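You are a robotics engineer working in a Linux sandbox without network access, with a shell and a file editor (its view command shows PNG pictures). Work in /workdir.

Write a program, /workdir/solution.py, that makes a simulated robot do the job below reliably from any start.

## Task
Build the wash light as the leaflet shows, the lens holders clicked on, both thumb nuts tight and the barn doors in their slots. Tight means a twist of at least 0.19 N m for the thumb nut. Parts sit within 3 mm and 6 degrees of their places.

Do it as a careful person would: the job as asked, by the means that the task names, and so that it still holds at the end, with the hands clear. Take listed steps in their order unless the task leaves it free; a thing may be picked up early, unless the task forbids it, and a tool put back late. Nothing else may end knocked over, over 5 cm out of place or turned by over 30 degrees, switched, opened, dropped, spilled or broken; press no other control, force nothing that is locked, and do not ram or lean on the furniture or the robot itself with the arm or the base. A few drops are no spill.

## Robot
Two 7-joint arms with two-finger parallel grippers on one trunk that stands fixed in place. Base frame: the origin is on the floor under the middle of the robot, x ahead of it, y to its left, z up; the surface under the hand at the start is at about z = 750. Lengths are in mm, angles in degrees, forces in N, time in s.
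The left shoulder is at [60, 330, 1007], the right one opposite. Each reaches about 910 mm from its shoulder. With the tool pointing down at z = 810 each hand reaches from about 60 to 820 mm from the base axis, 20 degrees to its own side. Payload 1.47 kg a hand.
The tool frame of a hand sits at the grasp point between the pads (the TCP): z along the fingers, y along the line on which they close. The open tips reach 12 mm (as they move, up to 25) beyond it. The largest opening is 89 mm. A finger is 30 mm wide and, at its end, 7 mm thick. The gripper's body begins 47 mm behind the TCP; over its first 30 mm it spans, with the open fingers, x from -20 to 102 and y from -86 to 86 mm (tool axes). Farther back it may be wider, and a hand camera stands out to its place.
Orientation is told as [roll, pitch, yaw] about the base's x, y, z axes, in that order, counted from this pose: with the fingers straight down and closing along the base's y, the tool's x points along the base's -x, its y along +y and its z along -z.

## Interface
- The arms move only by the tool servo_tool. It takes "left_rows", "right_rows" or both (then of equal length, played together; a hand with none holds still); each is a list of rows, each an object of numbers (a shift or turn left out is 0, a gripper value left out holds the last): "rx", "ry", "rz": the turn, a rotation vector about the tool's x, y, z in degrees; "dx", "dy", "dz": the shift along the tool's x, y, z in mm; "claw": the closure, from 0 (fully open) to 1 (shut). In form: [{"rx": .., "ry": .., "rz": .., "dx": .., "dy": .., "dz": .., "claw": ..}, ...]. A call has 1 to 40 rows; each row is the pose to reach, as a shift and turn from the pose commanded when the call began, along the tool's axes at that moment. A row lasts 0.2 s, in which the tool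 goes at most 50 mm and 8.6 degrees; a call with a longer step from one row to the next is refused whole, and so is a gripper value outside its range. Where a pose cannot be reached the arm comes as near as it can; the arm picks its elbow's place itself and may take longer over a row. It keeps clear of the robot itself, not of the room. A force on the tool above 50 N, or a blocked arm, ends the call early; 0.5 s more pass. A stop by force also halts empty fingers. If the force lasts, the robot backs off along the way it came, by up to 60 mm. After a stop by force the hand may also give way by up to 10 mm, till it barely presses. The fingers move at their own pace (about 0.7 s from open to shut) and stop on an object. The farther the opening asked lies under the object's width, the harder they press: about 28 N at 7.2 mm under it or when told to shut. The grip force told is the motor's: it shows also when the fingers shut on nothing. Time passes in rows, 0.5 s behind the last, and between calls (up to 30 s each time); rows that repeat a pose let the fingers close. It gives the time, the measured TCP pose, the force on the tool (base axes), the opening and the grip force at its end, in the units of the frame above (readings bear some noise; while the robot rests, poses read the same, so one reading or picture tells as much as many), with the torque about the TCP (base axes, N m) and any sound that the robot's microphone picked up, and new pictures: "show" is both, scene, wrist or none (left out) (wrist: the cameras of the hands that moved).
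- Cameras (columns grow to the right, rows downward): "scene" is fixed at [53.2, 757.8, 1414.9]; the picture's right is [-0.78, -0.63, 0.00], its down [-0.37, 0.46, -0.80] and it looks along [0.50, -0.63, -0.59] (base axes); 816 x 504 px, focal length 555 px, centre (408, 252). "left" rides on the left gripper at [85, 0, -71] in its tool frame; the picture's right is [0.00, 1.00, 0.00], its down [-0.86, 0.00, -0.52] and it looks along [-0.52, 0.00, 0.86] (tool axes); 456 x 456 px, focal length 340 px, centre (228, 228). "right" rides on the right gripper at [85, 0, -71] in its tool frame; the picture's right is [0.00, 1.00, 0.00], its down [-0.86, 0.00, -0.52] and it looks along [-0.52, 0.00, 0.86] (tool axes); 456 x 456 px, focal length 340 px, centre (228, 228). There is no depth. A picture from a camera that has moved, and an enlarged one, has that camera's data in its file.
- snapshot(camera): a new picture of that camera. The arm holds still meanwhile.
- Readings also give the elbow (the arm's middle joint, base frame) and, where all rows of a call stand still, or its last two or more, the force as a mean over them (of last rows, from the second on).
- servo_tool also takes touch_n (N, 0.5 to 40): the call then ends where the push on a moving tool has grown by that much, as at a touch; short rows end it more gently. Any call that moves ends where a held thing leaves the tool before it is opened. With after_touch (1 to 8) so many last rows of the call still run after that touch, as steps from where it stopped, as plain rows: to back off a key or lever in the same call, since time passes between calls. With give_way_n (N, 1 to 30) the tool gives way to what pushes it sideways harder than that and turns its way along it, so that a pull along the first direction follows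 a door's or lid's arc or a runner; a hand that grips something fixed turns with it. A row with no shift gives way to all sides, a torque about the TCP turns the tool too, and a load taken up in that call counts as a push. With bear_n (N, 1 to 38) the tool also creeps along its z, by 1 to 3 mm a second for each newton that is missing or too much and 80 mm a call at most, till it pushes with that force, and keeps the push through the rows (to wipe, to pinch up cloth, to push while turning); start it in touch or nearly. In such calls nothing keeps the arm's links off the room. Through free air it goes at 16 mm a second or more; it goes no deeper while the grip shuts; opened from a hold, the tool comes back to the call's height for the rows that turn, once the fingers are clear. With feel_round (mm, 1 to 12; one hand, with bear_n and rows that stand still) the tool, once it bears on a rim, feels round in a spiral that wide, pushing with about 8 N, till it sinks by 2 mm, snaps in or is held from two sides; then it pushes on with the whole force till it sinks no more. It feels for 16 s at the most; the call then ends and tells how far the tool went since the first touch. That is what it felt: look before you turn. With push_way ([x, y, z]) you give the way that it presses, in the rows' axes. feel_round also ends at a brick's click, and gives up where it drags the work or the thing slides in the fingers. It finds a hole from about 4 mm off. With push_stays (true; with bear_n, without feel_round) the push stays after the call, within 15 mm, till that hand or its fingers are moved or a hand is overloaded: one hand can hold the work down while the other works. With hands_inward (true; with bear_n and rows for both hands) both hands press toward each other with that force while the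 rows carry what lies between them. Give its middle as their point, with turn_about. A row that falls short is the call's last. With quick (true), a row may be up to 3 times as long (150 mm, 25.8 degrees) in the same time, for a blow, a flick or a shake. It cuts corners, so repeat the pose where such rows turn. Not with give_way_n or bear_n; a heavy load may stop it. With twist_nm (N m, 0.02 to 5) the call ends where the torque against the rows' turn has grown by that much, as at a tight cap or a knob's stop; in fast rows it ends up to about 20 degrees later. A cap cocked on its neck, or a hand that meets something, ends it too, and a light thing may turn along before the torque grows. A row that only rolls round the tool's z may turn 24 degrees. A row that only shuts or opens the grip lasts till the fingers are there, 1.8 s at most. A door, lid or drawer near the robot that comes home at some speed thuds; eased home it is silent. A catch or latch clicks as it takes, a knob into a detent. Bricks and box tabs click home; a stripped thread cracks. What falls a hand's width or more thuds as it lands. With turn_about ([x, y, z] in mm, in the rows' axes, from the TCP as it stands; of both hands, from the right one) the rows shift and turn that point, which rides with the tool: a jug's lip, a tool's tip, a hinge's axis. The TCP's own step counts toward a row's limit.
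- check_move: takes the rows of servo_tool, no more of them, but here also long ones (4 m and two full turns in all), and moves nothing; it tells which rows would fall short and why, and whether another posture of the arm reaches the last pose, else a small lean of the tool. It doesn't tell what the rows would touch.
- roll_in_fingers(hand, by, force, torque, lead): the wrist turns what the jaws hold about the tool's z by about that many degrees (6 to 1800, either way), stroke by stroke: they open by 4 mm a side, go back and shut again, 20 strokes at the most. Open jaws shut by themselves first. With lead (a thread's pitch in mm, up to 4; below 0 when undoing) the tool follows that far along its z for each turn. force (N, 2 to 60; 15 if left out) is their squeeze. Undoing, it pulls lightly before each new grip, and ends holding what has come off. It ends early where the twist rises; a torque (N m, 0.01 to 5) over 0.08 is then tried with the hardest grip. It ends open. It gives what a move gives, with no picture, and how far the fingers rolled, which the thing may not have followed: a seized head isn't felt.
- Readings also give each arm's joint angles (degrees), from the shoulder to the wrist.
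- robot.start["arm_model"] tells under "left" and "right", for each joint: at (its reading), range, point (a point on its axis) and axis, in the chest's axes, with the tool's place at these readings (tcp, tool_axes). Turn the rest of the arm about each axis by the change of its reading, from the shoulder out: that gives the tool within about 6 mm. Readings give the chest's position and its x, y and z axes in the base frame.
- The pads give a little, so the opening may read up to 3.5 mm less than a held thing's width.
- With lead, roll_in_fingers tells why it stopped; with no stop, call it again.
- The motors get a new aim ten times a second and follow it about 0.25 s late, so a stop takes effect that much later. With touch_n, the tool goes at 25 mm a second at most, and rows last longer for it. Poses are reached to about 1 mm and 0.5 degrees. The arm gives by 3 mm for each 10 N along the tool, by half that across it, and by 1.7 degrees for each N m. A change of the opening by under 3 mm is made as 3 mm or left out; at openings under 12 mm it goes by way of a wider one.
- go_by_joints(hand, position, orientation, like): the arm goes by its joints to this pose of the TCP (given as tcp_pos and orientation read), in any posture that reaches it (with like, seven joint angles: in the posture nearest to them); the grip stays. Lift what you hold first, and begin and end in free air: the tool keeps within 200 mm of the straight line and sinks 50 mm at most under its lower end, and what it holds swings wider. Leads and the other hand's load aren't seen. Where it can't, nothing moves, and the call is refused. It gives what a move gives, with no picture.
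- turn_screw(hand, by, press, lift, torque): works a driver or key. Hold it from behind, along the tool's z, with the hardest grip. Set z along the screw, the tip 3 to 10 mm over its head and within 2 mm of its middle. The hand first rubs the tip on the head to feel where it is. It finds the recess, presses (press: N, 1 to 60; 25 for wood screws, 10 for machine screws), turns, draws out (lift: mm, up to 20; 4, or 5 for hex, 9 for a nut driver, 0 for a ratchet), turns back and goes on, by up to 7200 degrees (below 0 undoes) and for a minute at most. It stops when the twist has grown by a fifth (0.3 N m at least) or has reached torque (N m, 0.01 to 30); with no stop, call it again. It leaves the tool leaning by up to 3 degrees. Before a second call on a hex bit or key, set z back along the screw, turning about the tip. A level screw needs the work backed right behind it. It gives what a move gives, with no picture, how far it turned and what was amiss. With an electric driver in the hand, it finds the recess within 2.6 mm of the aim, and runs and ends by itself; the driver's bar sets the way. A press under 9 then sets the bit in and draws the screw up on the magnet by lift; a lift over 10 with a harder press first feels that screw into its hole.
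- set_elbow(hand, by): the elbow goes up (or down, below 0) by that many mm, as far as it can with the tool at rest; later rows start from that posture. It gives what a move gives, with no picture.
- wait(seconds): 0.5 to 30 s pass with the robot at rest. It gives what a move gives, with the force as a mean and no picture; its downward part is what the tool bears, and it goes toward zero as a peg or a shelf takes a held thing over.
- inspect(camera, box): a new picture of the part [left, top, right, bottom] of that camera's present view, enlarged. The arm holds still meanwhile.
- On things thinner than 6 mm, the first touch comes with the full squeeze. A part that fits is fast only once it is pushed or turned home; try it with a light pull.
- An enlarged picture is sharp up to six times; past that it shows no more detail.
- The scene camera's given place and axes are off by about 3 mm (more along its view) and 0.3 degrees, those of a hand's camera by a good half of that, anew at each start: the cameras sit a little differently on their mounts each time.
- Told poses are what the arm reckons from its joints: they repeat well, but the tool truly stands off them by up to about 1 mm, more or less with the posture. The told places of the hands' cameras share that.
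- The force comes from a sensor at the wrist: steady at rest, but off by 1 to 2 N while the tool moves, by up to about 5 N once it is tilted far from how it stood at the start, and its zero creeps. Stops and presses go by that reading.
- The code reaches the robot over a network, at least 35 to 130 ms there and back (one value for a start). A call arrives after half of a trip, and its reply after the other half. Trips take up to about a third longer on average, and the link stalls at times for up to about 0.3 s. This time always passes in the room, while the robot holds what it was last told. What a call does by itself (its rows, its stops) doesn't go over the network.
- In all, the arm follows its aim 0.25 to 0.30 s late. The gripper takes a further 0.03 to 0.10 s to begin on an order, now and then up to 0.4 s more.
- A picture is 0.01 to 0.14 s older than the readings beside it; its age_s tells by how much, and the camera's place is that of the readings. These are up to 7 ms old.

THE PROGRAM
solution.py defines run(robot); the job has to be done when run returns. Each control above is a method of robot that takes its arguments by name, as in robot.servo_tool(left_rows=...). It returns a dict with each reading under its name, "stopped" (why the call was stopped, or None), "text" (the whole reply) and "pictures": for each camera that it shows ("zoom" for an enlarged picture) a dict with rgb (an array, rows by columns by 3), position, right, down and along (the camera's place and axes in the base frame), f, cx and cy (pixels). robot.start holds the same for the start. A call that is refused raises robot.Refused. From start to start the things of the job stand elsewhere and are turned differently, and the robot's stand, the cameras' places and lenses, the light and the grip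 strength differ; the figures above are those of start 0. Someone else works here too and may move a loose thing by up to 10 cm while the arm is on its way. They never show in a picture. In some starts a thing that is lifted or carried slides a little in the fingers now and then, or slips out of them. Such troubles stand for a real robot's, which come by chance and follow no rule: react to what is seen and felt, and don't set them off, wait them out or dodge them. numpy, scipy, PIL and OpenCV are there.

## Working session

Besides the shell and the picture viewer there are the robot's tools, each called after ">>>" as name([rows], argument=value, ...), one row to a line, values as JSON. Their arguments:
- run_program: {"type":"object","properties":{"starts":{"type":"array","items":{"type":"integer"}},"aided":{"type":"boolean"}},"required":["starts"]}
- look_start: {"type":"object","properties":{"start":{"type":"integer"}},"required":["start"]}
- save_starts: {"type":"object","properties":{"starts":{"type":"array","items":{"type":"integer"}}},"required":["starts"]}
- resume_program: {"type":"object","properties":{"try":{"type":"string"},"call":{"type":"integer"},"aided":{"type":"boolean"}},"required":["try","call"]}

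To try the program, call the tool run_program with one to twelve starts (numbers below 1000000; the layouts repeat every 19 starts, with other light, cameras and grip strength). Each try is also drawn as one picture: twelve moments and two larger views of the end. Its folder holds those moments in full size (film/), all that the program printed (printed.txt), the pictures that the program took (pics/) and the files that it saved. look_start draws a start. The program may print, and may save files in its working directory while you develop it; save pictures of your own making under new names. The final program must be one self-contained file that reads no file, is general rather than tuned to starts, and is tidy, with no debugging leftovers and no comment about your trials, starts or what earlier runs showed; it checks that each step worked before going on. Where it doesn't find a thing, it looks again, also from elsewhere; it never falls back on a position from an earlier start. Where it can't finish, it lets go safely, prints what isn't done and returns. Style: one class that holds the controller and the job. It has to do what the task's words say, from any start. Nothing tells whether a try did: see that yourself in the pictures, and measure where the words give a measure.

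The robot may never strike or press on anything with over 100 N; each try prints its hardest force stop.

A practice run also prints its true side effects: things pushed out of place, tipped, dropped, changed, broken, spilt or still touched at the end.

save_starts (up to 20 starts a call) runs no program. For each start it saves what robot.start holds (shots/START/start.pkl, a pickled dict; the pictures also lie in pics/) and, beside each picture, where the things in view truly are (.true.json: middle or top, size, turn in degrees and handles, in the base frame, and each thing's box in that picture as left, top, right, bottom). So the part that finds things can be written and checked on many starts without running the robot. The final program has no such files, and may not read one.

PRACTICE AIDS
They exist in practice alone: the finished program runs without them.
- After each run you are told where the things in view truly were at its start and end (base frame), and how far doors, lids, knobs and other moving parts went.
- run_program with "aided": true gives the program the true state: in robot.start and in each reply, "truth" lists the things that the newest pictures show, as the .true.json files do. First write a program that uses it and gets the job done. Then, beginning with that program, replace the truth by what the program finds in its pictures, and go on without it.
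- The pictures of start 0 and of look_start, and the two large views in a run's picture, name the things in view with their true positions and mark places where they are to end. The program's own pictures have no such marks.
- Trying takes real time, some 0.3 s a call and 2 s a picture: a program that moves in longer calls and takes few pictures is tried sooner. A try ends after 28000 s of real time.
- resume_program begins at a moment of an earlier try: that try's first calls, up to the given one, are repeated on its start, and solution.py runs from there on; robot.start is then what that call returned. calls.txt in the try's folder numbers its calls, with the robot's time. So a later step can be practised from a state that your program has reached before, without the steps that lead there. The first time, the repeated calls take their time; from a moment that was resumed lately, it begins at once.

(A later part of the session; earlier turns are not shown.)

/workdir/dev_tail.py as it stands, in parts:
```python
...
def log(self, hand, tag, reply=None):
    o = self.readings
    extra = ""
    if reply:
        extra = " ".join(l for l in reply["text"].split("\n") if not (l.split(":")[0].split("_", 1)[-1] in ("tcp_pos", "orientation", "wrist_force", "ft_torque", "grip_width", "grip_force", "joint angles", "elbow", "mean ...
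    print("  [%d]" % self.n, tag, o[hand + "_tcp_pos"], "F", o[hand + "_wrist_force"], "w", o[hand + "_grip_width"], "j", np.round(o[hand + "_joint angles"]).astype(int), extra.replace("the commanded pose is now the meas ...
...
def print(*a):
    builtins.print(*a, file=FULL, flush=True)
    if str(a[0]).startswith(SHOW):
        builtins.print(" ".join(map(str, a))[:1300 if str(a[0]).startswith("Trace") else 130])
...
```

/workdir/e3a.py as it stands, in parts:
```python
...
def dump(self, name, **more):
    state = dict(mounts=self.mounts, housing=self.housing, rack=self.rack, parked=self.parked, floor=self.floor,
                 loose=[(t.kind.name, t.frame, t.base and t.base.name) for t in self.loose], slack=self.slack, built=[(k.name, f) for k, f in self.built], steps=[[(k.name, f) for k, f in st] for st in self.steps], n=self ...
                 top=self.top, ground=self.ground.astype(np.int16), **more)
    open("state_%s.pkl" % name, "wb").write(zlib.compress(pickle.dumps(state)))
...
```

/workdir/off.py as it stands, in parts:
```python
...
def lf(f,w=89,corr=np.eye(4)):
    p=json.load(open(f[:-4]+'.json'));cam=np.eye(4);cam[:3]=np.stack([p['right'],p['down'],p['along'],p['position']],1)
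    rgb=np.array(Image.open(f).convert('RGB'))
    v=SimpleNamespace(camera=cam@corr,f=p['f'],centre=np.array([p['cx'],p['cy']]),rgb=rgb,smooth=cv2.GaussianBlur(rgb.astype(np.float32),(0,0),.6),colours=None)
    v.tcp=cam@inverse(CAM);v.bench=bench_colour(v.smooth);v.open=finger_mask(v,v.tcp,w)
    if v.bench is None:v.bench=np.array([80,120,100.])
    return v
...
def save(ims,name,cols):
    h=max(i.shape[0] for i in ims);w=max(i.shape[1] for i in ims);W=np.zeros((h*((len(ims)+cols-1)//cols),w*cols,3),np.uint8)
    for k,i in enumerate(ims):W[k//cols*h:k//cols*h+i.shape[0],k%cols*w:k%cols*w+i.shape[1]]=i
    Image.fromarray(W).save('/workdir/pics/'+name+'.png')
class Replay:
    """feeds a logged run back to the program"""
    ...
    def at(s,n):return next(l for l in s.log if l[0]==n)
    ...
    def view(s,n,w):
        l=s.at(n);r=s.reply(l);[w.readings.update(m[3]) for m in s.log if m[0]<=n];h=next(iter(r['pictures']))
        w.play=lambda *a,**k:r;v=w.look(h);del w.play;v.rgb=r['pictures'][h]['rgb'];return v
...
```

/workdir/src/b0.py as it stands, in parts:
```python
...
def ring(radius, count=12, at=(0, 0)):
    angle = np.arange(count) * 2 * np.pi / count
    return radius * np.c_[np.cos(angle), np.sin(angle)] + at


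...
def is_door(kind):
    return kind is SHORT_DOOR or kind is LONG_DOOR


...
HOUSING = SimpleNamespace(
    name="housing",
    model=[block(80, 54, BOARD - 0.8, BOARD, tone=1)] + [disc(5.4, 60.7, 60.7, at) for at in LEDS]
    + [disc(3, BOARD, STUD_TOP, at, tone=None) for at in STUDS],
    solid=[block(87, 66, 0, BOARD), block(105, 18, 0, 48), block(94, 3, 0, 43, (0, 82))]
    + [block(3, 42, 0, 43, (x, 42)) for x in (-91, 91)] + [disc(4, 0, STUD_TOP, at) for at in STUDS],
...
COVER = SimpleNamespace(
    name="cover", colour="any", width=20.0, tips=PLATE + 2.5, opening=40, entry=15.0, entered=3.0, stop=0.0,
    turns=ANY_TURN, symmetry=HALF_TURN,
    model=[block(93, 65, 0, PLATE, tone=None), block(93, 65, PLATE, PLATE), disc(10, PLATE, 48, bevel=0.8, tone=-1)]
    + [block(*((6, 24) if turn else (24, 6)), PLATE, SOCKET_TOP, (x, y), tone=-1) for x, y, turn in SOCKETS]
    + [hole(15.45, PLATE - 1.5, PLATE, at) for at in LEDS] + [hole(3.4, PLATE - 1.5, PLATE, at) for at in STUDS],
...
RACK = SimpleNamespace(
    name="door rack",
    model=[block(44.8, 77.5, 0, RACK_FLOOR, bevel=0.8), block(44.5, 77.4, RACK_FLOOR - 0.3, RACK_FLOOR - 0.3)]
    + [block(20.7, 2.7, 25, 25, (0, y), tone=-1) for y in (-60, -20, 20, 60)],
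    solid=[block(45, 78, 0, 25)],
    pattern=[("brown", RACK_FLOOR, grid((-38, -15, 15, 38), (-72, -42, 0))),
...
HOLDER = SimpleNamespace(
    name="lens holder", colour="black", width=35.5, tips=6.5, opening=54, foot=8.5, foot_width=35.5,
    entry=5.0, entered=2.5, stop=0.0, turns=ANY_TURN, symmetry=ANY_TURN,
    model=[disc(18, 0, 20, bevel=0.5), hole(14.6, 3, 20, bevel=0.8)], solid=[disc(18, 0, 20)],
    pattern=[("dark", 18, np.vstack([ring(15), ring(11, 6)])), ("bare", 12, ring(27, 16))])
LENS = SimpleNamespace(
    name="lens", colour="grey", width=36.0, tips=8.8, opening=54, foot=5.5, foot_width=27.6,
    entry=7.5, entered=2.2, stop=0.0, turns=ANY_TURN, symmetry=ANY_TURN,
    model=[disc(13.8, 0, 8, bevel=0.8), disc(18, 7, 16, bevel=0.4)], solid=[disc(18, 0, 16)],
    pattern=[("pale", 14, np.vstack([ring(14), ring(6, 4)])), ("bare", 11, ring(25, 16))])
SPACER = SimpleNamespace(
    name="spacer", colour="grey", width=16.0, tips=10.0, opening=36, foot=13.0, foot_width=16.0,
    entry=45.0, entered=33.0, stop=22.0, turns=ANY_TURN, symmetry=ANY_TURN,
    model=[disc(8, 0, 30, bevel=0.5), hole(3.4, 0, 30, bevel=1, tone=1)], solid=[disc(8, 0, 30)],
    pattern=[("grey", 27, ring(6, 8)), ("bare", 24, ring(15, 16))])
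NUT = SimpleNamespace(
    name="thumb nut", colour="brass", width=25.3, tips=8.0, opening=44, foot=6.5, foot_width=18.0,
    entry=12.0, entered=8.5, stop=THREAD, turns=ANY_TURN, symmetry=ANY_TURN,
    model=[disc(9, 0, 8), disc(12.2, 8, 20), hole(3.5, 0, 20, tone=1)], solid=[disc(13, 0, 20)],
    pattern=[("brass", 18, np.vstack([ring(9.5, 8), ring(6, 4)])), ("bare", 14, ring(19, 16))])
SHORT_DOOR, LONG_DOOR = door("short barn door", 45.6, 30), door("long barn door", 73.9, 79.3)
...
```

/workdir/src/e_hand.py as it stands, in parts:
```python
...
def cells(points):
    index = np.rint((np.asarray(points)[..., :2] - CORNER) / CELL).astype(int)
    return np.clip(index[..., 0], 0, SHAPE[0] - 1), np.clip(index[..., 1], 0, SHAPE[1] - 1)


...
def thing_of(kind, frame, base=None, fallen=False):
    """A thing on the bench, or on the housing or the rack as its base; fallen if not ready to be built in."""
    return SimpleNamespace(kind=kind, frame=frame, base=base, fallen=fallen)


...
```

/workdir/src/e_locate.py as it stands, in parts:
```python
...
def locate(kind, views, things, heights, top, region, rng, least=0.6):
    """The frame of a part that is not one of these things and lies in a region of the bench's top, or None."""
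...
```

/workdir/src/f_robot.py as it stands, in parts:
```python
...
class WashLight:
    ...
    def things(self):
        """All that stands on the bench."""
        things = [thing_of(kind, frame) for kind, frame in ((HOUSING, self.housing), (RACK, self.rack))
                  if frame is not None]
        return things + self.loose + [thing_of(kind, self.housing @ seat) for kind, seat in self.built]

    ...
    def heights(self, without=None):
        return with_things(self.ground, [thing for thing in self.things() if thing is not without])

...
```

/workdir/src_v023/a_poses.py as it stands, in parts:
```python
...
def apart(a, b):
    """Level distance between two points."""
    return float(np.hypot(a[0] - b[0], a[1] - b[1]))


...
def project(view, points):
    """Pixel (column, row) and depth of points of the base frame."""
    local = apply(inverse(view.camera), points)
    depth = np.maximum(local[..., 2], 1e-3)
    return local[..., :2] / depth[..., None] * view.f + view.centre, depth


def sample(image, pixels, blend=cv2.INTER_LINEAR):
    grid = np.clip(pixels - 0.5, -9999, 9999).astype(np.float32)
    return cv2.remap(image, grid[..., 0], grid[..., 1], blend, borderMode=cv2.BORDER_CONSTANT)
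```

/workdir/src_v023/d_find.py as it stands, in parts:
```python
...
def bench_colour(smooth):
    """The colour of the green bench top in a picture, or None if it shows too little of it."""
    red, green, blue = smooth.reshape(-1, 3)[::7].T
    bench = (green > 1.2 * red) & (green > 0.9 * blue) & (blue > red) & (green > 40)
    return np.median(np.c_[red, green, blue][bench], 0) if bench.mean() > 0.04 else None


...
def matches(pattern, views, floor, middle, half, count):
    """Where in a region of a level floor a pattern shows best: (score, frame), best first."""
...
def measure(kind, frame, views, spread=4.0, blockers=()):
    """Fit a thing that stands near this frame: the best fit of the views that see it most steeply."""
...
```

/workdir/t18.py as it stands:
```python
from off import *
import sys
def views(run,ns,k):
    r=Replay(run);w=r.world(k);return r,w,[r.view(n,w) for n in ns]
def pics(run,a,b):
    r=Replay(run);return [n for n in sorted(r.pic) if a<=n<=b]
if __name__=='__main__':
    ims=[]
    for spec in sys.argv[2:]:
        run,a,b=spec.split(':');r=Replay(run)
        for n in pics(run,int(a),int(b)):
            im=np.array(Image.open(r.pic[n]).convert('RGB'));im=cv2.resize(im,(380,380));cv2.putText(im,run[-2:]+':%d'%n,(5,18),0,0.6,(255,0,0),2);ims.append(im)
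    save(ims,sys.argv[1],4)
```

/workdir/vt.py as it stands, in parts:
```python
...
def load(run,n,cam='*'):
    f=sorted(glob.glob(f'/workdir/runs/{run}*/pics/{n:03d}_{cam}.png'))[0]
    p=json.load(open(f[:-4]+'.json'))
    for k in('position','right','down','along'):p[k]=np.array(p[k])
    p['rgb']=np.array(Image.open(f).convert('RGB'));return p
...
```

```bash
cd /workdir; ls runs/025_start56/pics | tail -50 | tr '\n' ' '; echo; ls runs/025_start56/pics/*.png | wc -l; cat runs/025_start56/pics/294_right.json; cat off.py t24.py; free -g; nproc; ls -la --time-style=full-iso runs/025_start56/ | head -30
```

```text
257_left.json 257_left.png 259_left.json 259_left.png 264_left.json 264_left.png 269_left.json 269_left.png 272_left.json 272_left.png 274_left.json 274_left.png 276_left.json 276_left.png 281_left.json 281_left.png 294_left.json 294_left.png 300_left.json 300_left.png 304_right.json 304_right.png 307_right.json 307_right.png 309_right.json 309_right.png 311_right.json 311_right.png 313_right.json 313_right.png 320_left.json 320_left.png 322_left.json 322_left.png 325_left.json 325_left.png 327_left.json 327_left.png 329_left.json 329_left.png 333_right.json 333_right.png 335_right.json 335_right.png 338_right.json 338_right.png 340_right.json 340_right.png 342_right.json 342_right.png 
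89
import json,glob,pickle,os,time
from PIL import Image
src=''.join(open(f).read() for f in sorted(glob.glob('/workdir/'+os.environ.get('SRC','src')+'/*.py')))
exec(src)
np.set_printoptions(precision=2,suppress=True,linewidth=200)
CAM=np.eye(4);CAM[:3]=np.array([[0,1,0],[-.8565,0,-.516],[-.516,0,.8565],[85,0,-71]]).T
def lf(f,w=89,corr=np.eye(4)):
    p=json.load(open(f[:-4]+'.json'));cam=np.eye(4);cam[:3]=np.stack([p['right'],p['down'],p['along'],p['position']],1)
    rgb=np.array(Image.open(f).convert('RGB'))
    v=SimpleNamespace(camera=cam@corr,f=p['f'],centre=np.array([p['cx'],p['cy']]),rgb=rgb,smooth=cv2.GaussianBlur(rgb.astype(np.float32),(0,0),.6),colours=None)
    v.tcp=cam@inverse(CAM);v.bench=bench_colour(v.smooth);v.open=finger_mask(v,v.tcp,w)
    if v.bench is None:v.bench=np.array([80,120,100.])
    return v
def lv(run,n,w=89,corr=np.eye(4)):
    return lf(sorted(glob.glob(f'/workdir/runs/{run}*/pics/{n:03d}_*.png'))[0],w,corr)
def resid(model,frame,view,blockers=(),gap=1.5):
    f=edge_profiles(model,frame,view,list(blockers),1.5,gap)
    if not f:return np.zeros((0,3)),np.zeros(0)
    o,w=edge_peaks(f)
    w=w*np.exp(-.5*(o/(.7*f.scale[:,None]))**2);i=w.argmax(1);k=np.arange(len(i));r=o[k,i]/f.scale;r[w[k,i]<.3]=np.nan
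    return f.points,r
def draw(model,frame,view,k=2,blockers=(),im=None):
    if im is None:im=cv2.resize(view.rgb,None,fx=k,fy=k,interpolation=cv2.INTER_CUBIC)
    P,r=resid(model,frame,view,blockers)
    for p,e in zip(project(view,apply(frame,P))[0],r):cv2.circle(im,tuple(int(v) for v in p*k),1,(0,255,0) if abs(e)<.25 else (255,255,0) if abs(e)<.6 else (255,0,0),-1)
    return im
def truth(d):
    T=[]
    for t in pickle.load(open(d+'/truth.pkl','rb')):
        if not any(t['name']==u['name'] and apart(t['centre'],u['centre'])<3 for u in T):T.append(t)
    return T
def save(ims,name,cols):
    h=max(i.shape[0] for i in ims);w=max(i.shape[1] for i in ims);W=np.zeros((h*((len(ims)+cols-1)//cols),w*cols,3),np.uint8)
    for k,i in enumerate(ims):W[k//cols*h:k//cols*h+i.shape[0],k%cols*w:k%cols*w+i.shape[1]]=i
    Image.fromarray(W).save('/workdir/pics/'+name+'.png')
class Replay:
    """feeds a logged run back to the program"""
    Refused=ValueError
    def __init__(s,d):
        s.d=glob.glob('/workdir/runs/'+d+'*')[0];s.log=pickle.load(open(s.d+'/log.pkl','rb'));s.i=0
        s.files=[f for f in sorted(glob.glob(s.d+'/pics/*.png')) if '/000_' not in f];s.k=0;s.start=dict(s.log[0][3])
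        n=sum(len(l[3]['pictures']) for l in s.log[1:]);s.files=s.files[len(s.files)-n:];s.pic={}
        for l in s.log[1:]:
            for c in l[3]['pictures']:s.pic[l[0]]=s.files[s.k];s.k+=1
    def reply(s,l):
        r=dict(l[3]);r['pictures']={c:dict(p,rgb=np.array(Image.open(s.pic[l[0]]).convert('RGB'))) for c,p in r['pictures'].items()};return r
    def at(s,n):return next(l for l in s.log if l[0]==n)
    def __getattr__(s,name):
        def f(**a):
            s.i+=1
            if s.i>=len(s.log) or s.log[s.i][1]!=name:raise SystemExit('replay ends at %d (%s)'%(s.i,name))
            return s.reply(s.log[s.i])
        return f
    def view(s,n,w):
        l=s.at(n);r=s.reply(l);[w.readings.update(m[3]) for m in s.log if m[0]<=n];h=next(iter(r['pictures']))
        w.play=lambda *a,**k:r;v=w.look(h);del w.play;v.rgb=r['pictures'][h]['rgb'];return v
    def world(s,k):
        import zlib
        w=WashLight(SimpleNamespace(start=pickle.load(open('/workdir/shots/0/start.pkl','rb'))));w.log=lambda *a:0;t=pickle.loads(zlib.decompress(open(s.d+'/state_%s.pkl'%(k if isinstance(k,str) else '%02d'%k),'rb').read()));K={k.name:k for k in(HOUSING,COVER,RACK,HOLDER,LENS,SPACER,NUT,SHORT_DOOR,LONG_DOOR)}
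        w.mounts,w.housing,w.rack,w.top,w.ground=t['mounts'],t['housing'],t['rack'],t['top'],t['ground'].astype(np.float32)
        w.loose=[thing_of(K[n],f,K.get(b[0]) if b else None) for n,f,*b in t['loose']];w.built=[(K[n],f) for n,f in t['built']];w.steps=[[(K[n],f) for n,f in st] for st in t['steps']];return w
def case(run,name):
    import zlib
    r=Replay(run);w=r.world(name);t=pickle.loads(zlib.decompress(open(r.d+'/state_%s.pkl'%name,'rb').read()))
    K={k.name:k for k in(HOUSING,COVER,RACK,HOLDER,LENS,SPACER,NUT,SHORT_DOOR,LONG_DOOR)}
    kind=K[t['kind']];views=[r.view(n,w) for n in t['ns']]
    T=[u for n in t['ns'] for u in r.at(n)[3]['truth'] if kind.name.split()[-1] in u['name'] and (kind is not LENS or 'holder' not in u['name']) and (not is_door(kind) or kind.name==u['name'])]
    return SimpleNamespace(r=r,w=w,kind=kind,spot=t['spot'],views=views,T=sorted(T,key=lambda u:apart(u['centre'],t['spot'])),name=run[-2:]+name)
def cases(pat):
    return [(f.split('/')[-2],f[-6:-4]) for f in sorted(glob.glob('/workdir/runs/'+pat+'*/state_d*.pkl'))]
def crop(v,p,half,size=228):
    c=project(v,np.array(p,float))[0];M=np.array([[size/2/half,0,size/2-c[0]*size/2/half],[0,size/2/half,size/2-c[1]*size/2/half]])
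    return cv2.warpAffine(v.rgb,M,(size,size),flags=cv2.INTER_CUBIC)
from off import *
from t18 import *
import sys
def go(run,a,b,state,kind,spot,built=None):
    r,w,vs=views(run,pics(run,a,b),state);w.parked=set();w.top&=w.ground<=750
    if built is not None:w.built.append((kind,built))
    t=time.time();f=locate(kind,vs,w.things(),w.heights(),w.top,w.top&around(np.array(spot,float),190),np.random.default_rng(0))
    print(run,a,b,len(vs),'built' if built is not None else '',round(time.time()-t),f is not None and apply(f,middle_of(kind)).round(1));return r,w,vs,f
if __name__=='__main__':
  if sys.argv[1]=='0':
    go('023_start24',435,445,'b434',SHORT_DOOR,(753,-171,875))
    go('023_start24',435,445,'b434',SHORT_DOOR,(753,-171,875),pose((86,0,89),90))
    go('023_start30',452,462,'b451',SHORT_DOOR,(692,28,875))
    go('023_start30',452,462,'b451',SHORT_DOOR,(692,28,875),pose((-86,0,89),90))
  else:
    print(open('runs/023_start22/full.txt').read()[-1900:]);print(glob.glob('runs/023_start22/state_b*'))
    r=Replay('023_start22');print(pics('023_start22',200,240))
               total        used        free      shared  buff/cache   available
Mem:               3           0           3           0           0           3
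Swap:              0           0           0
2
total 1892
drwxr-xr-x  4 agent agent    4096 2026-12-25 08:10:42.055183660 +0000 .
drwxr-xr-x 90 agent agent    4096 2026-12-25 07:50:27.243132421 +0000 ..
-rw-r--r--  1 agent agent    6623 1970-01-01 00:00:00.000000000 +0000 calls.txt
drwxr-xr-x  2 agent agent    4096 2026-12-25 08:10:42.007183658 +0000 film
-rw-r--r--  1 agent agent 1488937 1970-01-01 00:00:00.000000000 +0000 film.png
-rw-r--r--  1 agent agent    9137 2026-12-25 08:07:41.219176033 +0000 full.txt
drwxr-xr-x  2 agent agent    4096 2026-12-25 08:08:58.358402041 +0000 pics
-rw-r--r--  1 agent agent     434 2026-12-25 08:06:57.383174184 +0000 printed.txt
-rw-r--r--  1 agent agent  107116 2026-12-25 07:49:47.624629642 +0000 solution.py
-rw-r--r--  1 agent agent   21081 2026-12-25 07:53:28.079140049 +0000 state_01.pkl
-rw-r--r--  1 agent agent   21047 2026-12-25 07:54:38.175143005 +0000 state_02.pkl
-rw-r--r--  1 agent agent   21023 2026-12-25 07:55:45.151145830 +0000 state_03.pkl
-rw-r--r--  1 agent agent   20994 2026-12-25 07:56:32.151147812 +0000 state_04.pkl
-rw-r--r--  1 agent agent   20960 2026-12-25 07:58:43.919153370 +0000 state_05.pkl
-rw-r--r--  1 agent agent   20928 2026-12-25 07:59:39.813881249 +0000 state_06.pkl
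-rw-r--r--  1 agent agent   20902 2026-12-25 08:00:44.747158466 +0000 state_07.pkl
-rw-r--r--  1 agent agent   20873 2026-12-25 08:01:53.679161374 +0000 state_08.pkl
-rw-r--r--  1 agent agent   20841 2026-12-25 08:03:12.751164709 +0000 state_09.pkl
-rw-r--r--  1 agent agent   20813 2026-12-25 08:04:20.331167559 +0000 state_10.pkl
-rw-r--r--  1 agent agent   20756 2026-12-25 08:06:57.383174184 +0000 state_11.pkl
-rw-r--r--  1 agent agent   21084 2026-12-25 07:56:51.731148638 +0000 state_b118.pklcat: runs/025_start56/pics/294_right.json: No such file or directory
```

View /workdir/runs/025_start56/film.png

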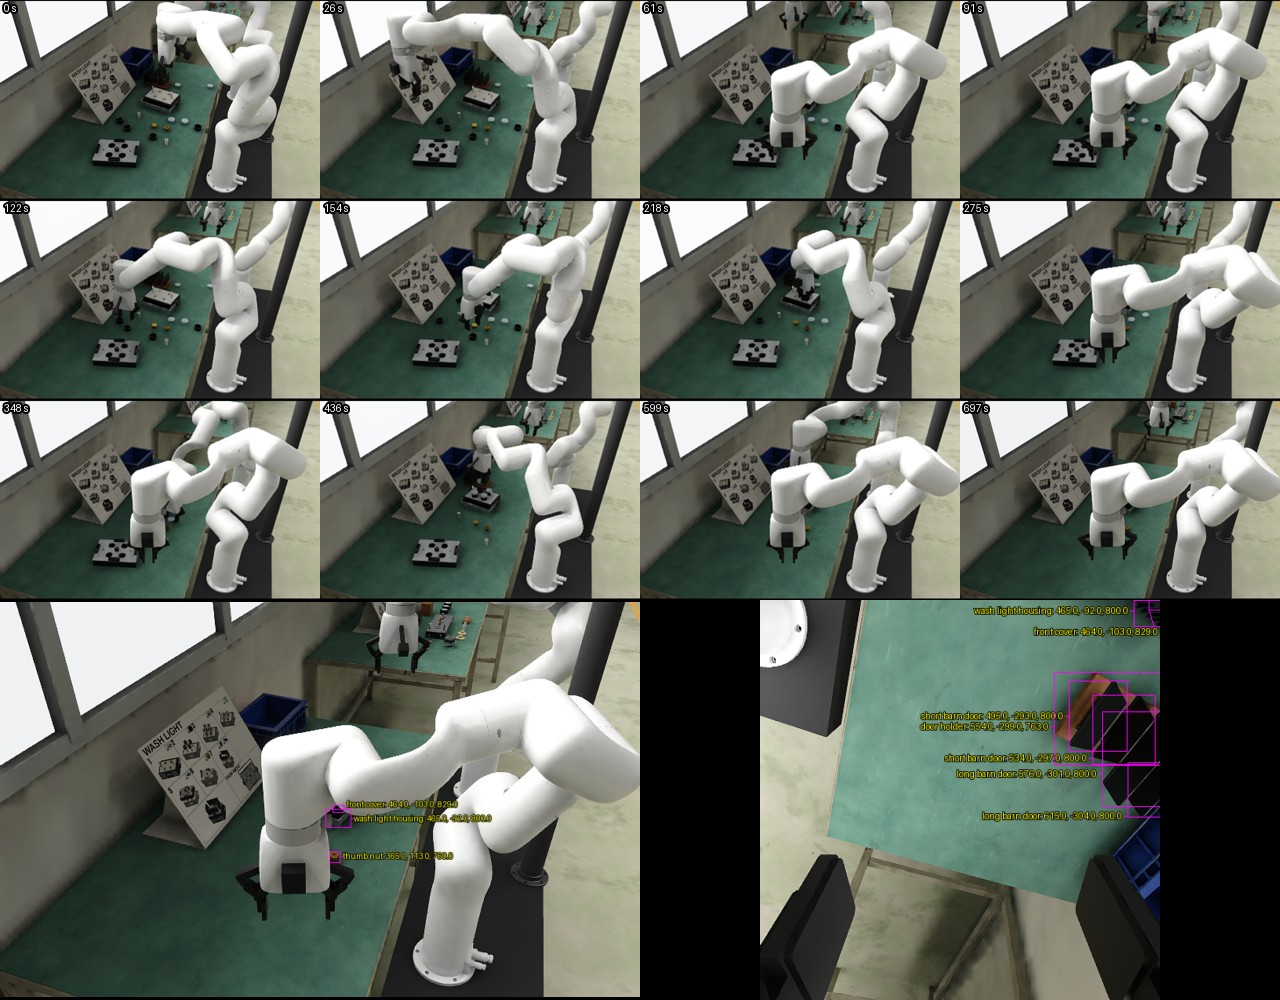

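```bash
cd /workdir; dmesg 2>/dev/null | tail -5; cat /sys/fs/cgroup/memory.max /sys/fs/cgroup/memory.events /sys/fs/cgroup/memory.peak 2>/dev/null; ulimit -a | head -20; cat t18.py; cat > t31.py <<'E'
from off import *
import resource,zlib,sys
def rss():return resource.getrusage(resource.RUSAGE_SELF).ru_maxrss//1024
d='/workdir/runs/025_start56'
def world(d,k):
    w=WashLight(SimpleNamespace(start=pickle.load(open('/workdir/shots/0/start.pkl','rb'))));w.log=lambda *a:0;t=pickle.loads(zlib.decompress(open(d+'/state_%s.pkl'%k,'rb').read()));K={k.name:k for k in(HOUSING,COVER,RACK,HOLDER,LENS,SPACER,NUT,SHORT_DOOR,LONG_DOOR)}
    w.mounts,w.housing,w.rack,w.top,w.ground=t['mounts'],t['housing'],t['rack'],t['top'],t['ground'].astype(np.float32)
    w.loose=[thing_of(K[n],f,K.get(b[0]) if b else None) for n,f,*b in t['loose']];w.built=[(K[n],f) for n,f in t['built']];w.steps=[[(K[n],f) for n,f in st] for st in t['steps']];return w
if __name__=='__main__':
    w=world(d,'11');print(rss())
    fs=sorted(glob.glob(d+'/pics/*.png'))[-10:];vs=[lf(f) for f in fs];print(rss())
    t=time.time();f=locate(NUT,vs,w.things(),w.heights(),w.top,w.top.copy(),np.random.default_rng(0),0.3);print(time.time()-t,rss())
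E
/usr/bin/time -v python3 t31.py 2>&1 | egrep -v "^\s+(Page|Swap|File|Socket|Signals|Vol|Invol|Average|Major|Minor)"
```

```text
real-time non-blocking time  (microseconds, -R) unlimited
core file size              (blocks, -c) 0
data seg size               (kbytes, -d) unlimited
scheduling priority                 (-e) 0
file size                   (blocks, -f) unlimited
pending signals                     (-i) 15873
max locked memory           (kbytes, -l) 8192
max memory size             (kbytes, -m) unlimited
open files                          (-n) 20000
pipe size                (512 bytes, -p) 8
POSIX message queues         (bytes, -q) 819200
real-time priority                  (-r) 0
stack size                  (kbytes, -s) 8192
cpu time                   (seconds, -t) unlimited
max user processes                  (-u) 15873
virtual memory              (kbytes, -v) unlimited
file locks                          (-x) unlimited
from off import *
import sys
def views(run,ns,k):
    r=Replay(run);w=r.world(k);return r,w,[r.view(n,w) for n in ns]
def pics(run,a,b):
    r=Replay(run);return [n for n in sorted(r.pic) if a<=n<=b]
if __name__=='__main__':
    ims=[]
    for spec in sys.argv[2:]:
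        run,a,b=spec.split(':');r=Replay(run)
        for n in pics(run,int(a),int(b)):
            im=np.array(Image.open(r.pic[n]).convert('RGB'));im=cv2.resize(im,(380,380));cv2.putText(im,run[-2:]+':%d'%n,(5,18),0,0.6,(255,0,0),2);ims.append(im)
    save(ims,sys.argv[1],4)
bash: line 211: /usr/bin/time: No such file or directory
```

```bash
cd /workdir; timeout 400 python3 t31.py; echo rc $?
```

```text
92
135
  locate 0.94 [416.  97. 762.] 4
7.123060703277588 613
rc 0
```

```bash
cd /workdir; cat > t32.py <<'E'
from t31 import *
import tracemalloc,off
w=world(d,'11')
fs=sorted(glob.glob(d+'/pics/*.png'))[-10:];vs=[lf(f) for f in fs]
tracemalloc.start()
def wrapf(name):
    f=getattr(off,name)
    def g(*a,**k):
        c=tracemalloc.get_traced_memory()[0];tracemalloc.reset_peak();t=time.time();r=f(*a,**k);e,p=tracemalloc.get_traced_memory()
        if p-c>2e7:print(name,'base',c>>20,'peak+',(p-c)>>20,'kept',(e-c)>>20,round(time.time()-t,2),rss())
        return r
    setattr(off,name,g)
for n in ('clues','first_guesses','likeness','fit','outline_table'):wrapf(n)
locate(NUT,vs,w.things(),w.heights(),w.top,w.top.copy(),np.random.default_rng(0),0.3);print(rss())
E
python3 t32.py | head -30
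cat > t33.py <<'E'
from t31 import *
for run in ('025_start56','025_start48'):
    d='/workdir/runs/'+run
    fs=[f for f in sorted(glob.glob(d+'/pics/*.png')) if '/000_' not in f][:10];vs=[lf(f) for f in fs]
    for v,f in zip(vs,fs):v.bench=bench_colour(v.smooth)
    w=world(d,'01');h=w.heights()
    for s,f in matches(NUT.pattern,vs,750,*WashLight.BENCH,10):
        m=measure(NUT,f,vs);print(run,round(s,2),f[:2,3],m.frame[:2,3].round(1),round(m.support,2),m.count,h[cells(f[:3,3])])
    save([v.rgb for v in vs],'s'+run[-2:],4)
E
python3 t33.py
```

```text
clues base 4 peak+ 31 kept 13 0.07 175
clues base 17 peak+ 31 kept 13 0.06 191
clues base 31 peak+ 31 kept 13 0.06 204
clues base 45 peak+ 31 kept 13 0.06 220
clues base 58 peak+ 31 kept 13 0.06 233
clues base 72 peak+ 31 kept 13 0.06 249
clues base 86 peak+ 31 kept 13 0.07 262
clues base 99 peak+ 31 kept 13 0.06 278
clues base 113 peak+ 31 kept 13 0.06 291
clues base 127 peak+ 31 kept 13 0.06 308
first_guesses base 140 peak+ 99 kept 0 0.68 397
likeness base 141 peak+ 210 kept 0 1.83 613
likeness base 141 peak+ 44 kept 0 0.32 613
likeness base 141 peak+ 44 kept 0 0.31 613
likeness base 141 peak+ 45 kept 0 0.32 613
likeness base 141 peak+ 45 kept 0 0.35 613
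likeness base 141 peak+ 45 kept 0 0.33 613
likeness base 141 peak+ 45 kept 0 0.35 613
likeness base 141 peak+ 45 kept 0 0.33 613
likeness base 141 peak+ 45 kept 0 0.32 613
  locate 0.94 [416.  97. 762.] 4
613
025_start56 0.94 [368. 112.] [371.8 110.5] 0.92 46 770.0
025_start56 0.38 [424. 114.] [431.6 113.7] 0.97 84 750.0
025_start56 0.29 [ 484. -256.] [ 491.6 -261.4] 0.48 41 775.0
025_start48 1.0 [288.  74.] [289.8  73.9] 0.99 75 770.0
025_start48 0.99 [ 382. -266.] [ 382.9 -266.8] 0.94 80 750.0
025_start48 0.26 [ 516. -234.] [ 520.3 -232.3] 0.44 39 775.0
025_start48 0.2 [ 502. -300.] [ 510.  -300.2] 0.49 43 775.0
```

View /workdir/pics/s56.png

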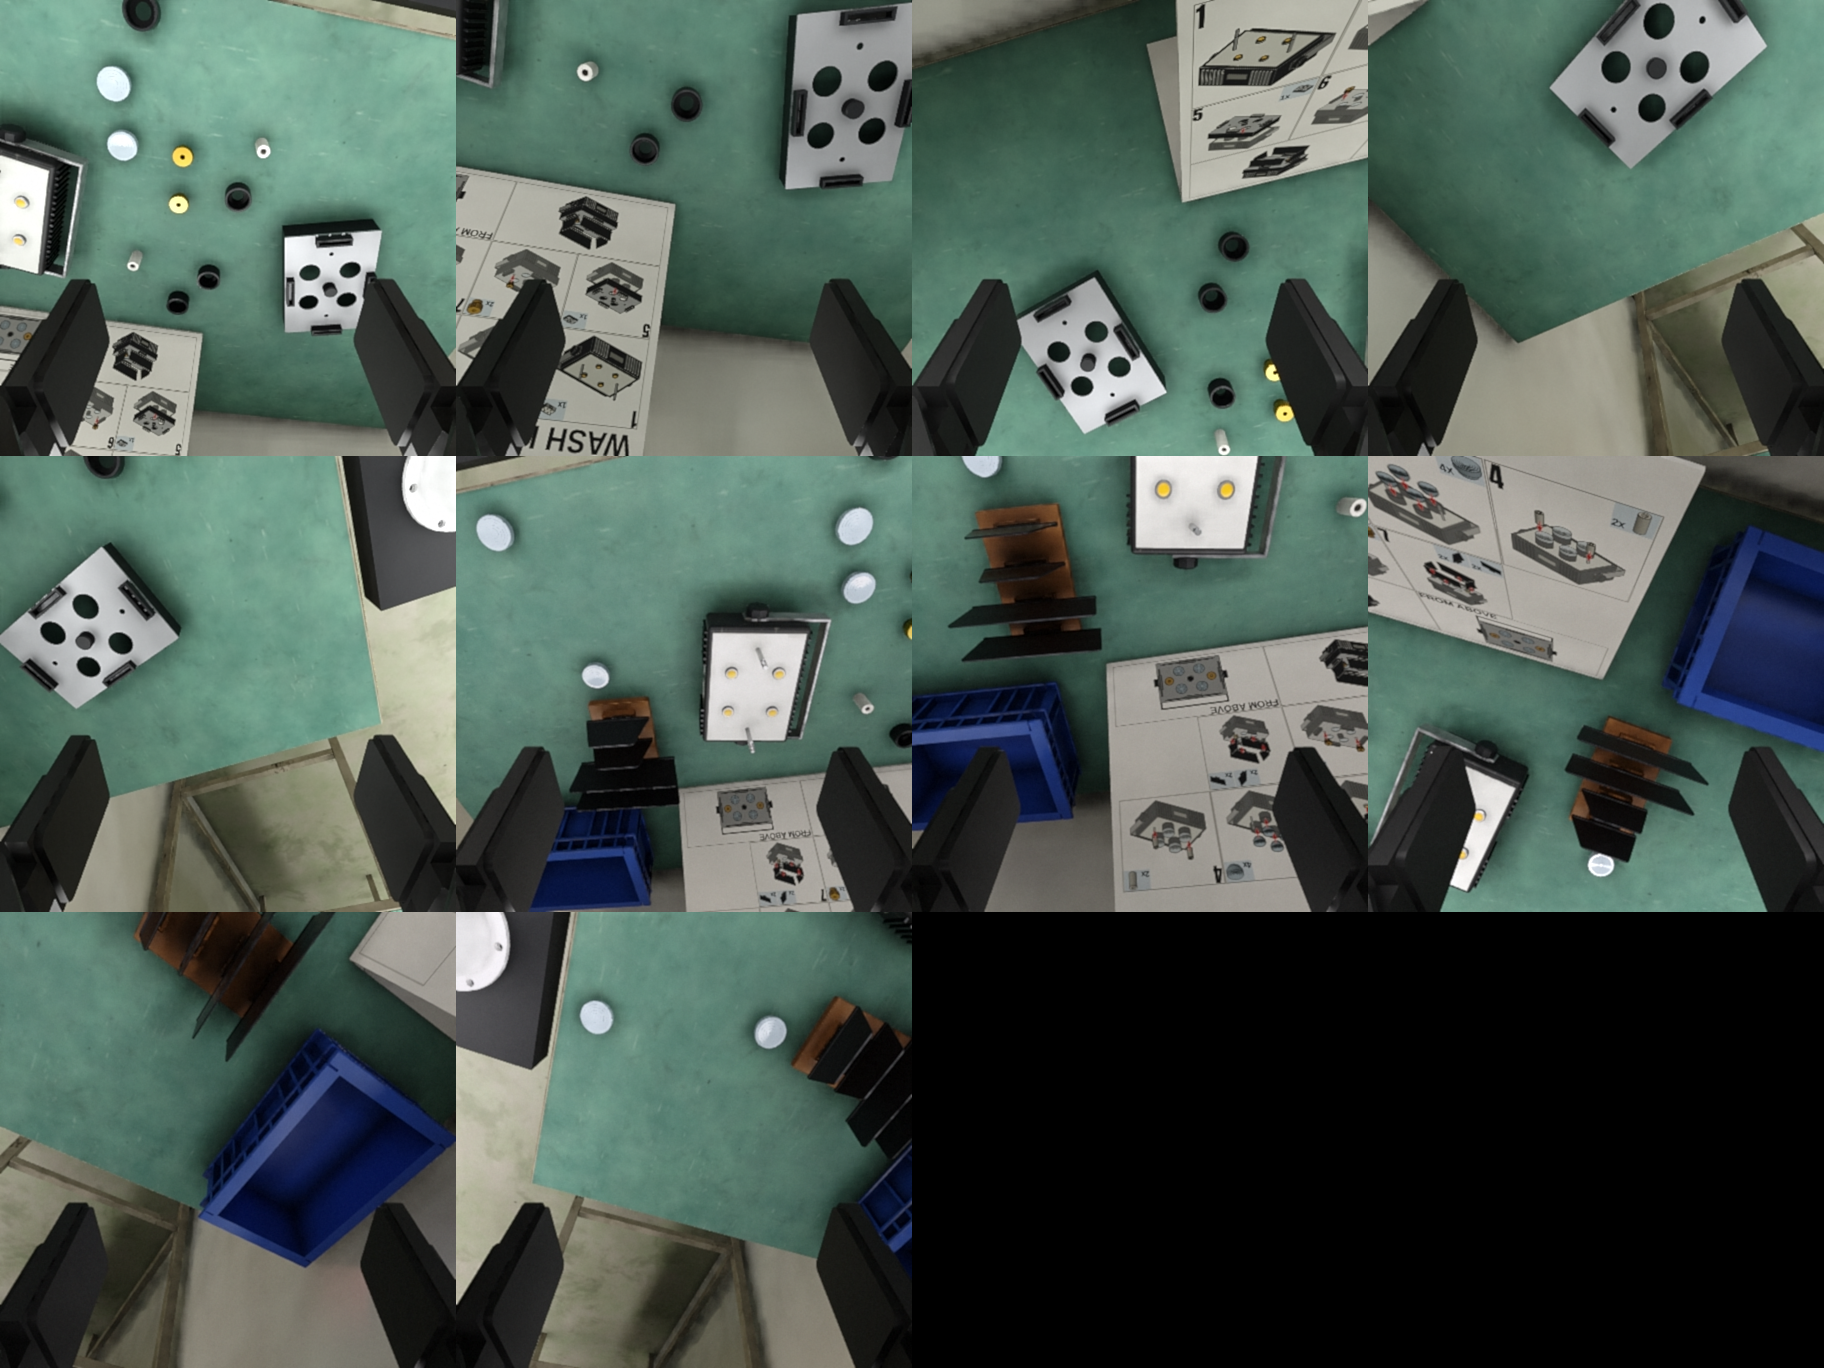

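```bash
cd /workdir; cat > t34.py <<'E'
from t31 import *
import off
NAMES={HOLDER.name:'lens holder',LENS.name:'lens',SPACER.name:'cover spacer',NUT.name:'thumb nut'}
def survey(run):
    r=Replay(run);w=r.world(1);w.loose=[t for t in w.loose if t.kind is COVER or is_door(t.kind)];w.built=[]
    ns=sorted(r.pic)[:10];vs=[r.view(n,w) for n in ns];T=[]
    for n in ns:
        for t in r.at(n)[3]['truth']:
            if not any(t['name']==u['name'] and apart(t['centre'],u['centre'])<3 for u in T):T.append(t)
    return w,vs,T
if __name__=='__main__':
  for d in sorted(glob.glob('runs/02[345]_*/log.pkl'))+sorted(glob.glob('runs/01[5-9]_*/log.pkl')):
    run=d.split('/')[1]
    try:
        r=Replay(run)
        if r.log[0][2]:continue
        w,vs,T=survey(run)
    except Exception as e:continue
    h=w.heights();s=run
    for kind in (HOLDER,LENS,SPACER,NUT):
        tr=[t for t in T if t['name']==NAMES[kind.name]];good=[];bad=[]
        for sc,f in matches(kind.pattern,vs,750,*WashLight.BENCH,12):
            if h[cells(f[:3,3])]>=755:continue
            m=measure(kind,f,vs)
            (good if any(apart(t['centre'],f[:3,3])<10 for t in tr) else bad).append((round(sc,2),round(m.support,2)))
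        s+=' | %s %d/%d %s bad %s'%(kind.name[-6:],len(good),len(tr),min(good,key=sum,default=None),max(bad,key=sum,default=None))
    print(s,flush=True)
E
timeout 550 python3 t34.py
```

```text
023_start22 | holder 4/4 (0.77, 0.91) bad (0.3, 0.59) | lens 0/0 None bad (1.0, 1.0) | spacer 2/2 (0.82, 1.0) bad (0.47, 0.47) | mb nut 0/0 None bad (1.0, 0.96)
023_start24 | holder 4/4 (0.82, 0.99) bad (0.49, 0.46) | lens 0/0 None bad (1.0, 1.0) | spacer 2/2 (0.82, 1.0) bad (0.49, 0.65) | mb nut 0/0 None bad (0.98, 1.0)
023_start27 | holder 4/4 (0.63, 0.66) bad (0.25, 0.43) | lens 0/0 None bad (1.0, 1.0) | spacer 2/2 (0.83, 1.0) bad (0.56, 0.43) | mb nut 1/1 (1.0, 0.96) bad (1.0, 0.93)
023_start30 | holder 4/4 (0.73, 0.87) bad (0.3, 0.37) | lens 0/0 None bad (1.0, 1.0) | spacer 2/2 (0.83, 1.0) bad (0.5, 0.58) | mb nut 0/0 None bad (0.9, 0.96)
024_start38 | holder 4/4 (0.81, 1.0) bad (0.35, 0.33) | lens 0/0 None bad (1.0, 1.0) | spacer 2/2 (0.85, 0.96) bad (0.57, 0.38) | mb nut 2/2 (0.67, 0.91) bad None
024_start41 | holder 4/4 (0.69, 0.76) bad (0.32, 0.47) | lens 0/0 None bad (1.0, 1.0) | spacer 2/2 (0.8, 1.0) bad (0.49, 0.44) | mb nut 0/0 None bad (1.0, 0.95)
024_start43 | holder 4/4 (0.74, 1.0) bad (0.5, 0.37) | lens 0/0 None bad (1.0, 1.0) | spacer 2/2 (0.87, 1.0) bad (0.57, 0.48) | mb nut 0/0 None bad (0.99, 0.97)
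024_start44 | holder 4/4 (0.75, 0.98) bad (0.32, 0.37) | lens 0/0 None bad (1.0, 0.92) | spacer 2/2 (0.86, 1.0) bad (0.51, 0.46) | mb nut 1/1 (0.83, 0.97) bad (0.69, 0.99)
024_start45 | holder 4/4 (0.69, 0.69) bad (0.29, 0.35) | lens 0/0 None bad (1.0, 1.0) | spacer 2/2 (0.82, 0.98) bad (0.51, 0.84) | mb nut 0/0 None bad (0.99, 0.9)
024_start46 | holder 4/4 (0.59, 0.69) bad (0.26, 0.49) | lens 0/0 None bad (1.0, 1.0) | spacer 2/2 (0.82, 1.0) bad (0.5, 0.47) | mb nut 0/0 None bad (1.0, 0.98)
024_start47 | holder 4/4 (0.74, 0.9) bad (0.37, 0.38) | lens 0/0 None bad (1.0, 1.0) | spacer 2/2 (0.89, 0.95) bad (0.53, 0.41) | mb nut 0/0 None bad (0.98, 0.99)
024_start49 | holder 4/4 (0.68, 0.84) bad (0.31, 0.4) | lens 0/0 None bad (1.0, 1.0) | spacer 2/2 (0.82, 1.0) bad (0.5, 0.54) | mb nut 1/1 (0.92, 0.98) bad (0.97, 0.95)
025_start39 | holder 4/4 (0.85, 0.98) bad (0.74, 0.33) | lens 0/0 None bad (1.0, 1.0) | spacer 2/2 (0.89, 1.0) bad (0.58, 0.35) | mb nut 0/0 None bad (0.99, 0.98)
025_start40 | holder 4/4 (0.78, 0.94) bad (0.3, 0.3) | lens 0/0 None bad (0.99, 1.0) | spacer 2/2 (0.88, 1.0) bad (0.5, 0.52) | mb nut 0/0 None bad (0.97, 0.93)
025_start42 | holder 4/4 (0.81, 0.98) bad (0.62, 0.26) | lens 0/0 None bad (1.0, 1.0) | spacer 2/2 (0.86, 0.95) bad (0.55, 0.42) | mb nut 0/0 None bad (1.0, 0.98)
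025_start48 | holder 4/4 (0.71, 0.75) bad (0.32, 0.38) | lens 0/0 None bad (1.0, 1.0) | spacer 2/2 (0.83, 0.99) bad (0.5, 0.54) | mb nut 0/0 None bad (1.0, 1.0)
025_start50 | holder 4/4 (0.75, 0.98) bad (0.4, 0.32) | lens 0/0 None bad (1.0, 1.0) | spacer 2/2 (0.81, 1.0) bad (0.53, 0.41) | mb nut 2/2 (0.81, 0.94) bad (0.25, 0.43)
025_start51 | holder 4/4 (0.76, 1.0) bad (0.71, 0.26) | lens 0/0 None bad (1.0, 1.0) | spacer 2/2 (0.79, 1.0) bad (0.52, 0.54) | mb nut 0/0 None bad (1.0, 0.93)
025_start52 | holder 4/4 (0.79, 0.63) bad (0.31, 0.4) | lens 0/0 None bad (1.0, 1.0) | spacer 2/2 (0.9, 1.0) bad (0.56, 0.47) | mb nut 0/0 None bad (0.97, 0.98)
025_start53 | holder 4/4 (0.72, 1.0) bad (0.41, 0.5) | lens 0/0 None bad (1.0, 1.0) | spacer 2/2 (0.85, 1.0) bad (0.51, 0.43) | mb nut 0/0 None bad (0.99, 0.98)
025_start54 | holder 4/4 (0.76, 1.0) bad (0.29, 0.4) | lens 0/0 None bad (1.0, 1.0) | spacer 2/2 (0.85, 1.0) bad (0.51, 0.56) | mb nut 1/1 (1.0, 0.99) bad (0.46, 0.94)
025_start55 | holder 4/4 (0.77, 0.93) bad (0.3, 0.37) | lens 0/0 None bad (1.0, 1.0) | spacer 2/2 (0.85, 1.0) bad (0.51, 0.59) | mb nut 2/2 (0.98, 0.95) bad None
025_start68 | holder 4/4 (0.68, 0.89) bad (0.28, 0.39) | lens 0/0 None bad (1.0, 1.0) | spacer 2/2 (0.81, 1.0) bad (0.55, 0.44) | mb nut 2/2 (0.71, 0.96) bad None
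016_start34 | holder 4/4 (0.73, 1.0) bad (0.41, 0.43) | lens 0/0 None bad (1.0, 1.0) | spacer 2/2 (0.84, 1.0) bad (0.48, 0.72) | mb nut 0/0 None bad (0.99, 0.97)
016_start35 | holder 4/4 (0.73, 1.0) bad (0.3, 0.4) | lens 0/0 None bad (1.0, 0.98) | spacer 2/2 (0.85, 1.0) bad (0.51, 0.56) | mb nut 0/0 None bad (1.0, 0.99)
016_start36 | holder 4/4 (0.79, 0.98) bad (0.35, 0.36) | lens 0/0 None bad (1.0, 1.0) | spacer 2/2 (0.85, 1.0) bad (0.52, 0.53) | mb nut 0/0 None bad (1.0, 0.99)
016_start37 | holder 3/4 (0.72, 0.73) bad (0.36, 1.0) | lens 0/0 None bad (0.95, 1.0) | spacer 2/2 (0.88, 1.0) bad (0.51, 0.47) | mb nut 0/0 None bad (0.97, 0.97)
016_start39 | holder 4/4 (0.83, 1.0) bad (0.7, 0.27) | lens 0/0 None bad (1.0, 1.0) | spacer 2/2 (0.9, 1.0) bad (0.58, 0.38) | mb nut 0/0 None bad (0.99, 0.98)
016_start40 | holder 4/4 (0.71, 1.0) bad (0.43, 0.45) | lens 0/0 None bad (0.99, 1.0) | spacer 2/2 (0.87, 0.96) bad (0.47, 0.6) | mb nut 0/0 None bad (0.98, 0.95)
016_start49 | holder 4/4 (0.69, 0.86) bad (0.31, 0.4) | lens 0/0 None bad (0.99, 1.0) | spacer 2/2 (0.82, 1.0) bad (0.56, 0.47) | mb nut 1/1 (0.95, 0.95) bad (0.99, 0.94)
016_start52 | holder 4/4 (0.75, 0.8) bad (0.3, 0.42) | lens 0/0 None bad (1.0, 1.0) | spacer 2/2 (0.87, 0.94) bad (0.52, 0.54) | mb nut 0/0 None bad (0.97, 1.0)
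```

```bash
cd /workdir; cat > t35.py <<'E'
from t34 import *
rows=[];names=set()
for d in sorted(glob.glob('runs/02[345]_*/log.pkl'))+sorted(glob.glob('runs/016_*/log.pkl')):
    run=d.split('/')[1]
    r=Replay(run)
    if r.log[0][2]:continue
    w,vs,T=survey(run);names|={t['name'] for t in T}
    for t in T:
        k='nut' if 'nut' in t['name'] else 'lens' if 'lens' in t['name'] and 'holder' not in t['name'] else 'spacer' if 'spacer' in t['name'] else None
        if not k:continue
        for v in vs:
            P=np.c_[ring(8 if k!='spacer' else 5.5,8)+t['centre'][:2],[{'nut':770,'lens':766,'spacer':780}[k]]*8];px=project(v,P[None])[0]
            if sample(v.open,px).min()>.9:
                c=np.median(sample(v.smooth,px)[0],0);n=c/v.bench*[.69,1,.87]+.02
                rows.append((k,run,n[0],n[2]/n[1],n[1]/n[0],*c))
print(names)
pickle.dump(rows,open('/tmp/rows.pkl','wb'))
N=[r for r in rows if r[0]=='nut'];N.sort(key=lambda r:-r[3])
for r in N[:30]:print(r[1],np.round(r[2:],2))
for k in('lens','spacer'):
    A=np.array([r[2:] for r in rows if r[0]==k]);print(k,np.percentile(A,[0,1,5,50,95,100],axis=0))
d='/workdir/runs/025_start56';v=lf(sorted(glob.glob(d+'/pics/005*.png'))[0]);c=v.smooth[199:210:2,174];print(c,c/v.bench*[.69,1,.87])
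E
timeout 550 python3 t35.py
```

```text
{'wash light housing', 'frosted lens', 'front cover', 'cover spacer', 'short barn door', 'thumb nut', 'long barn door', 'lens holder'}
025_start68 [  1.61   0.72   1.07 254.54 254.11 181.53]
024_start49 [  1.77   0.68   1.02 232.42 231.65 158.52]
024_start44 [  1.59   0.67   1.06 252.22 246.33 167.77]
025_start50 [  1.94   0.65   1.02 225.36 232.51 154.63]
016_start49 [  1.77   0.63   1.   220.38 215.47 135.86]
025_start68 [  1.96   0.61   1.   254.56 254.32 155.91]
024_start44 [  2.1    0.6    0.98 249.28 236.94 142.08]
025_start68 [  1.58   0.6    1.02 253.   247.08 151.96]
024_start49 [  2.43   0.53   0.84 231.17 201.06 106.53]
016_start49 [  2.35   0.53   0.86 239.35 209.77 110.53]
025_start55 [  1.33   0.51   0.91 203.21 178.5   90.26]
025_start55 [  1.64   0.47   0.91 251.37 216.06 103.56]
025_start50 [  1.31   0.47   0.87 177.76 153.12  72.84]
024_start38 [  1.71   0.46   0.91 238.6  203.39  91.01]
025_start68 [  1.23   0.46   0.9  200.09 164.44  74.53]
025_start50 [  1.52   0.46   0.89 201.45 175.17  81.73]
025_start68 [  1.48   0.46   0.95 254.5  235.98 108.78]
025_start50 [  1.1    0.46   0.89 145.29 126.26  58.1 ]
025_start50 [  1.68   0.44   0.87 201.54 175.33  77.1 ]
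025_start50 [  1.84   0.44   0.87 213.94 187.56  83.09]
024_start49 [  1.65   0.4    0.86 235.07 198.99  78.6 ]
016_start49 [  1.72   0.39   0.86 221.75 187.64  72.75]
024_start44 [  1.4    0.39   0.87 222.98 182.76  69.82]
025_start55 [  1.3    0.36   0.86 197.47 159.6   57.54]
024_start38 [  1.33   0.36   0.85 183.26 152.47  54.21]
025_start55 [  1.31   0.36   0.84 165.99 137.89  46.97]
025_start55 [  1.58   0.35   0.82 198.05 158.91  54.49]
025_start55 [  1.52   0.35   0.84 202.09 163.56  55.88]
025_start55 [  1.12   0.32   0.82 169.69 134.07  41.39]
025_start68 [  1.22   0.32   0.83 177.45 143.6   44.36]
lens [[  1.16   0.94   1.02 136.02 148.85 160.34]
 [  1.19   0.95   1.03 144.87 156.93 163.69]
 [  1.37   0.97   1.04 167.03 179.47 186.02]
 [  1.53   1.02   1.09 205.53 218.65 224.34]
 [  1.88   1.04   1.11 252.39 253.88 254.35]
 [  2.21   1.06   1.15 254.61 254.77 254.82]]
spacer [[  1.13   0.93   0.96 117.46 120.4  114.28]
 [  1.21   0.93   0.97 132.95 136.01 129.43]
 [  1.3    0.94   0.99 171.67 179.05 172.71]
 [  1.64   0.97   1.04 222.95 227.76 222.64]
 [  2.12   0.99   1.1  251.49 251.85 251.34]
 [  2.47   1.01   1.18 254.41 254.62 254.2 ]]
[[254.92 254.92 183.55]
 [254.89 255.   187.83]
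 [254.9  254.88 193.89]
 [254.84 254.67 198.08]
 [254.89 254.17 198.95]
 [254.85 254.83 200.47]] [[1.58 1.63 1.16]
 [1.58 1.63 1.19]
 [1.58 1.63 1.23]
 [1.58 1.63 1.26]
 [1.58 1.63 1.26]
 [1.58 1.63 1.27]]
```

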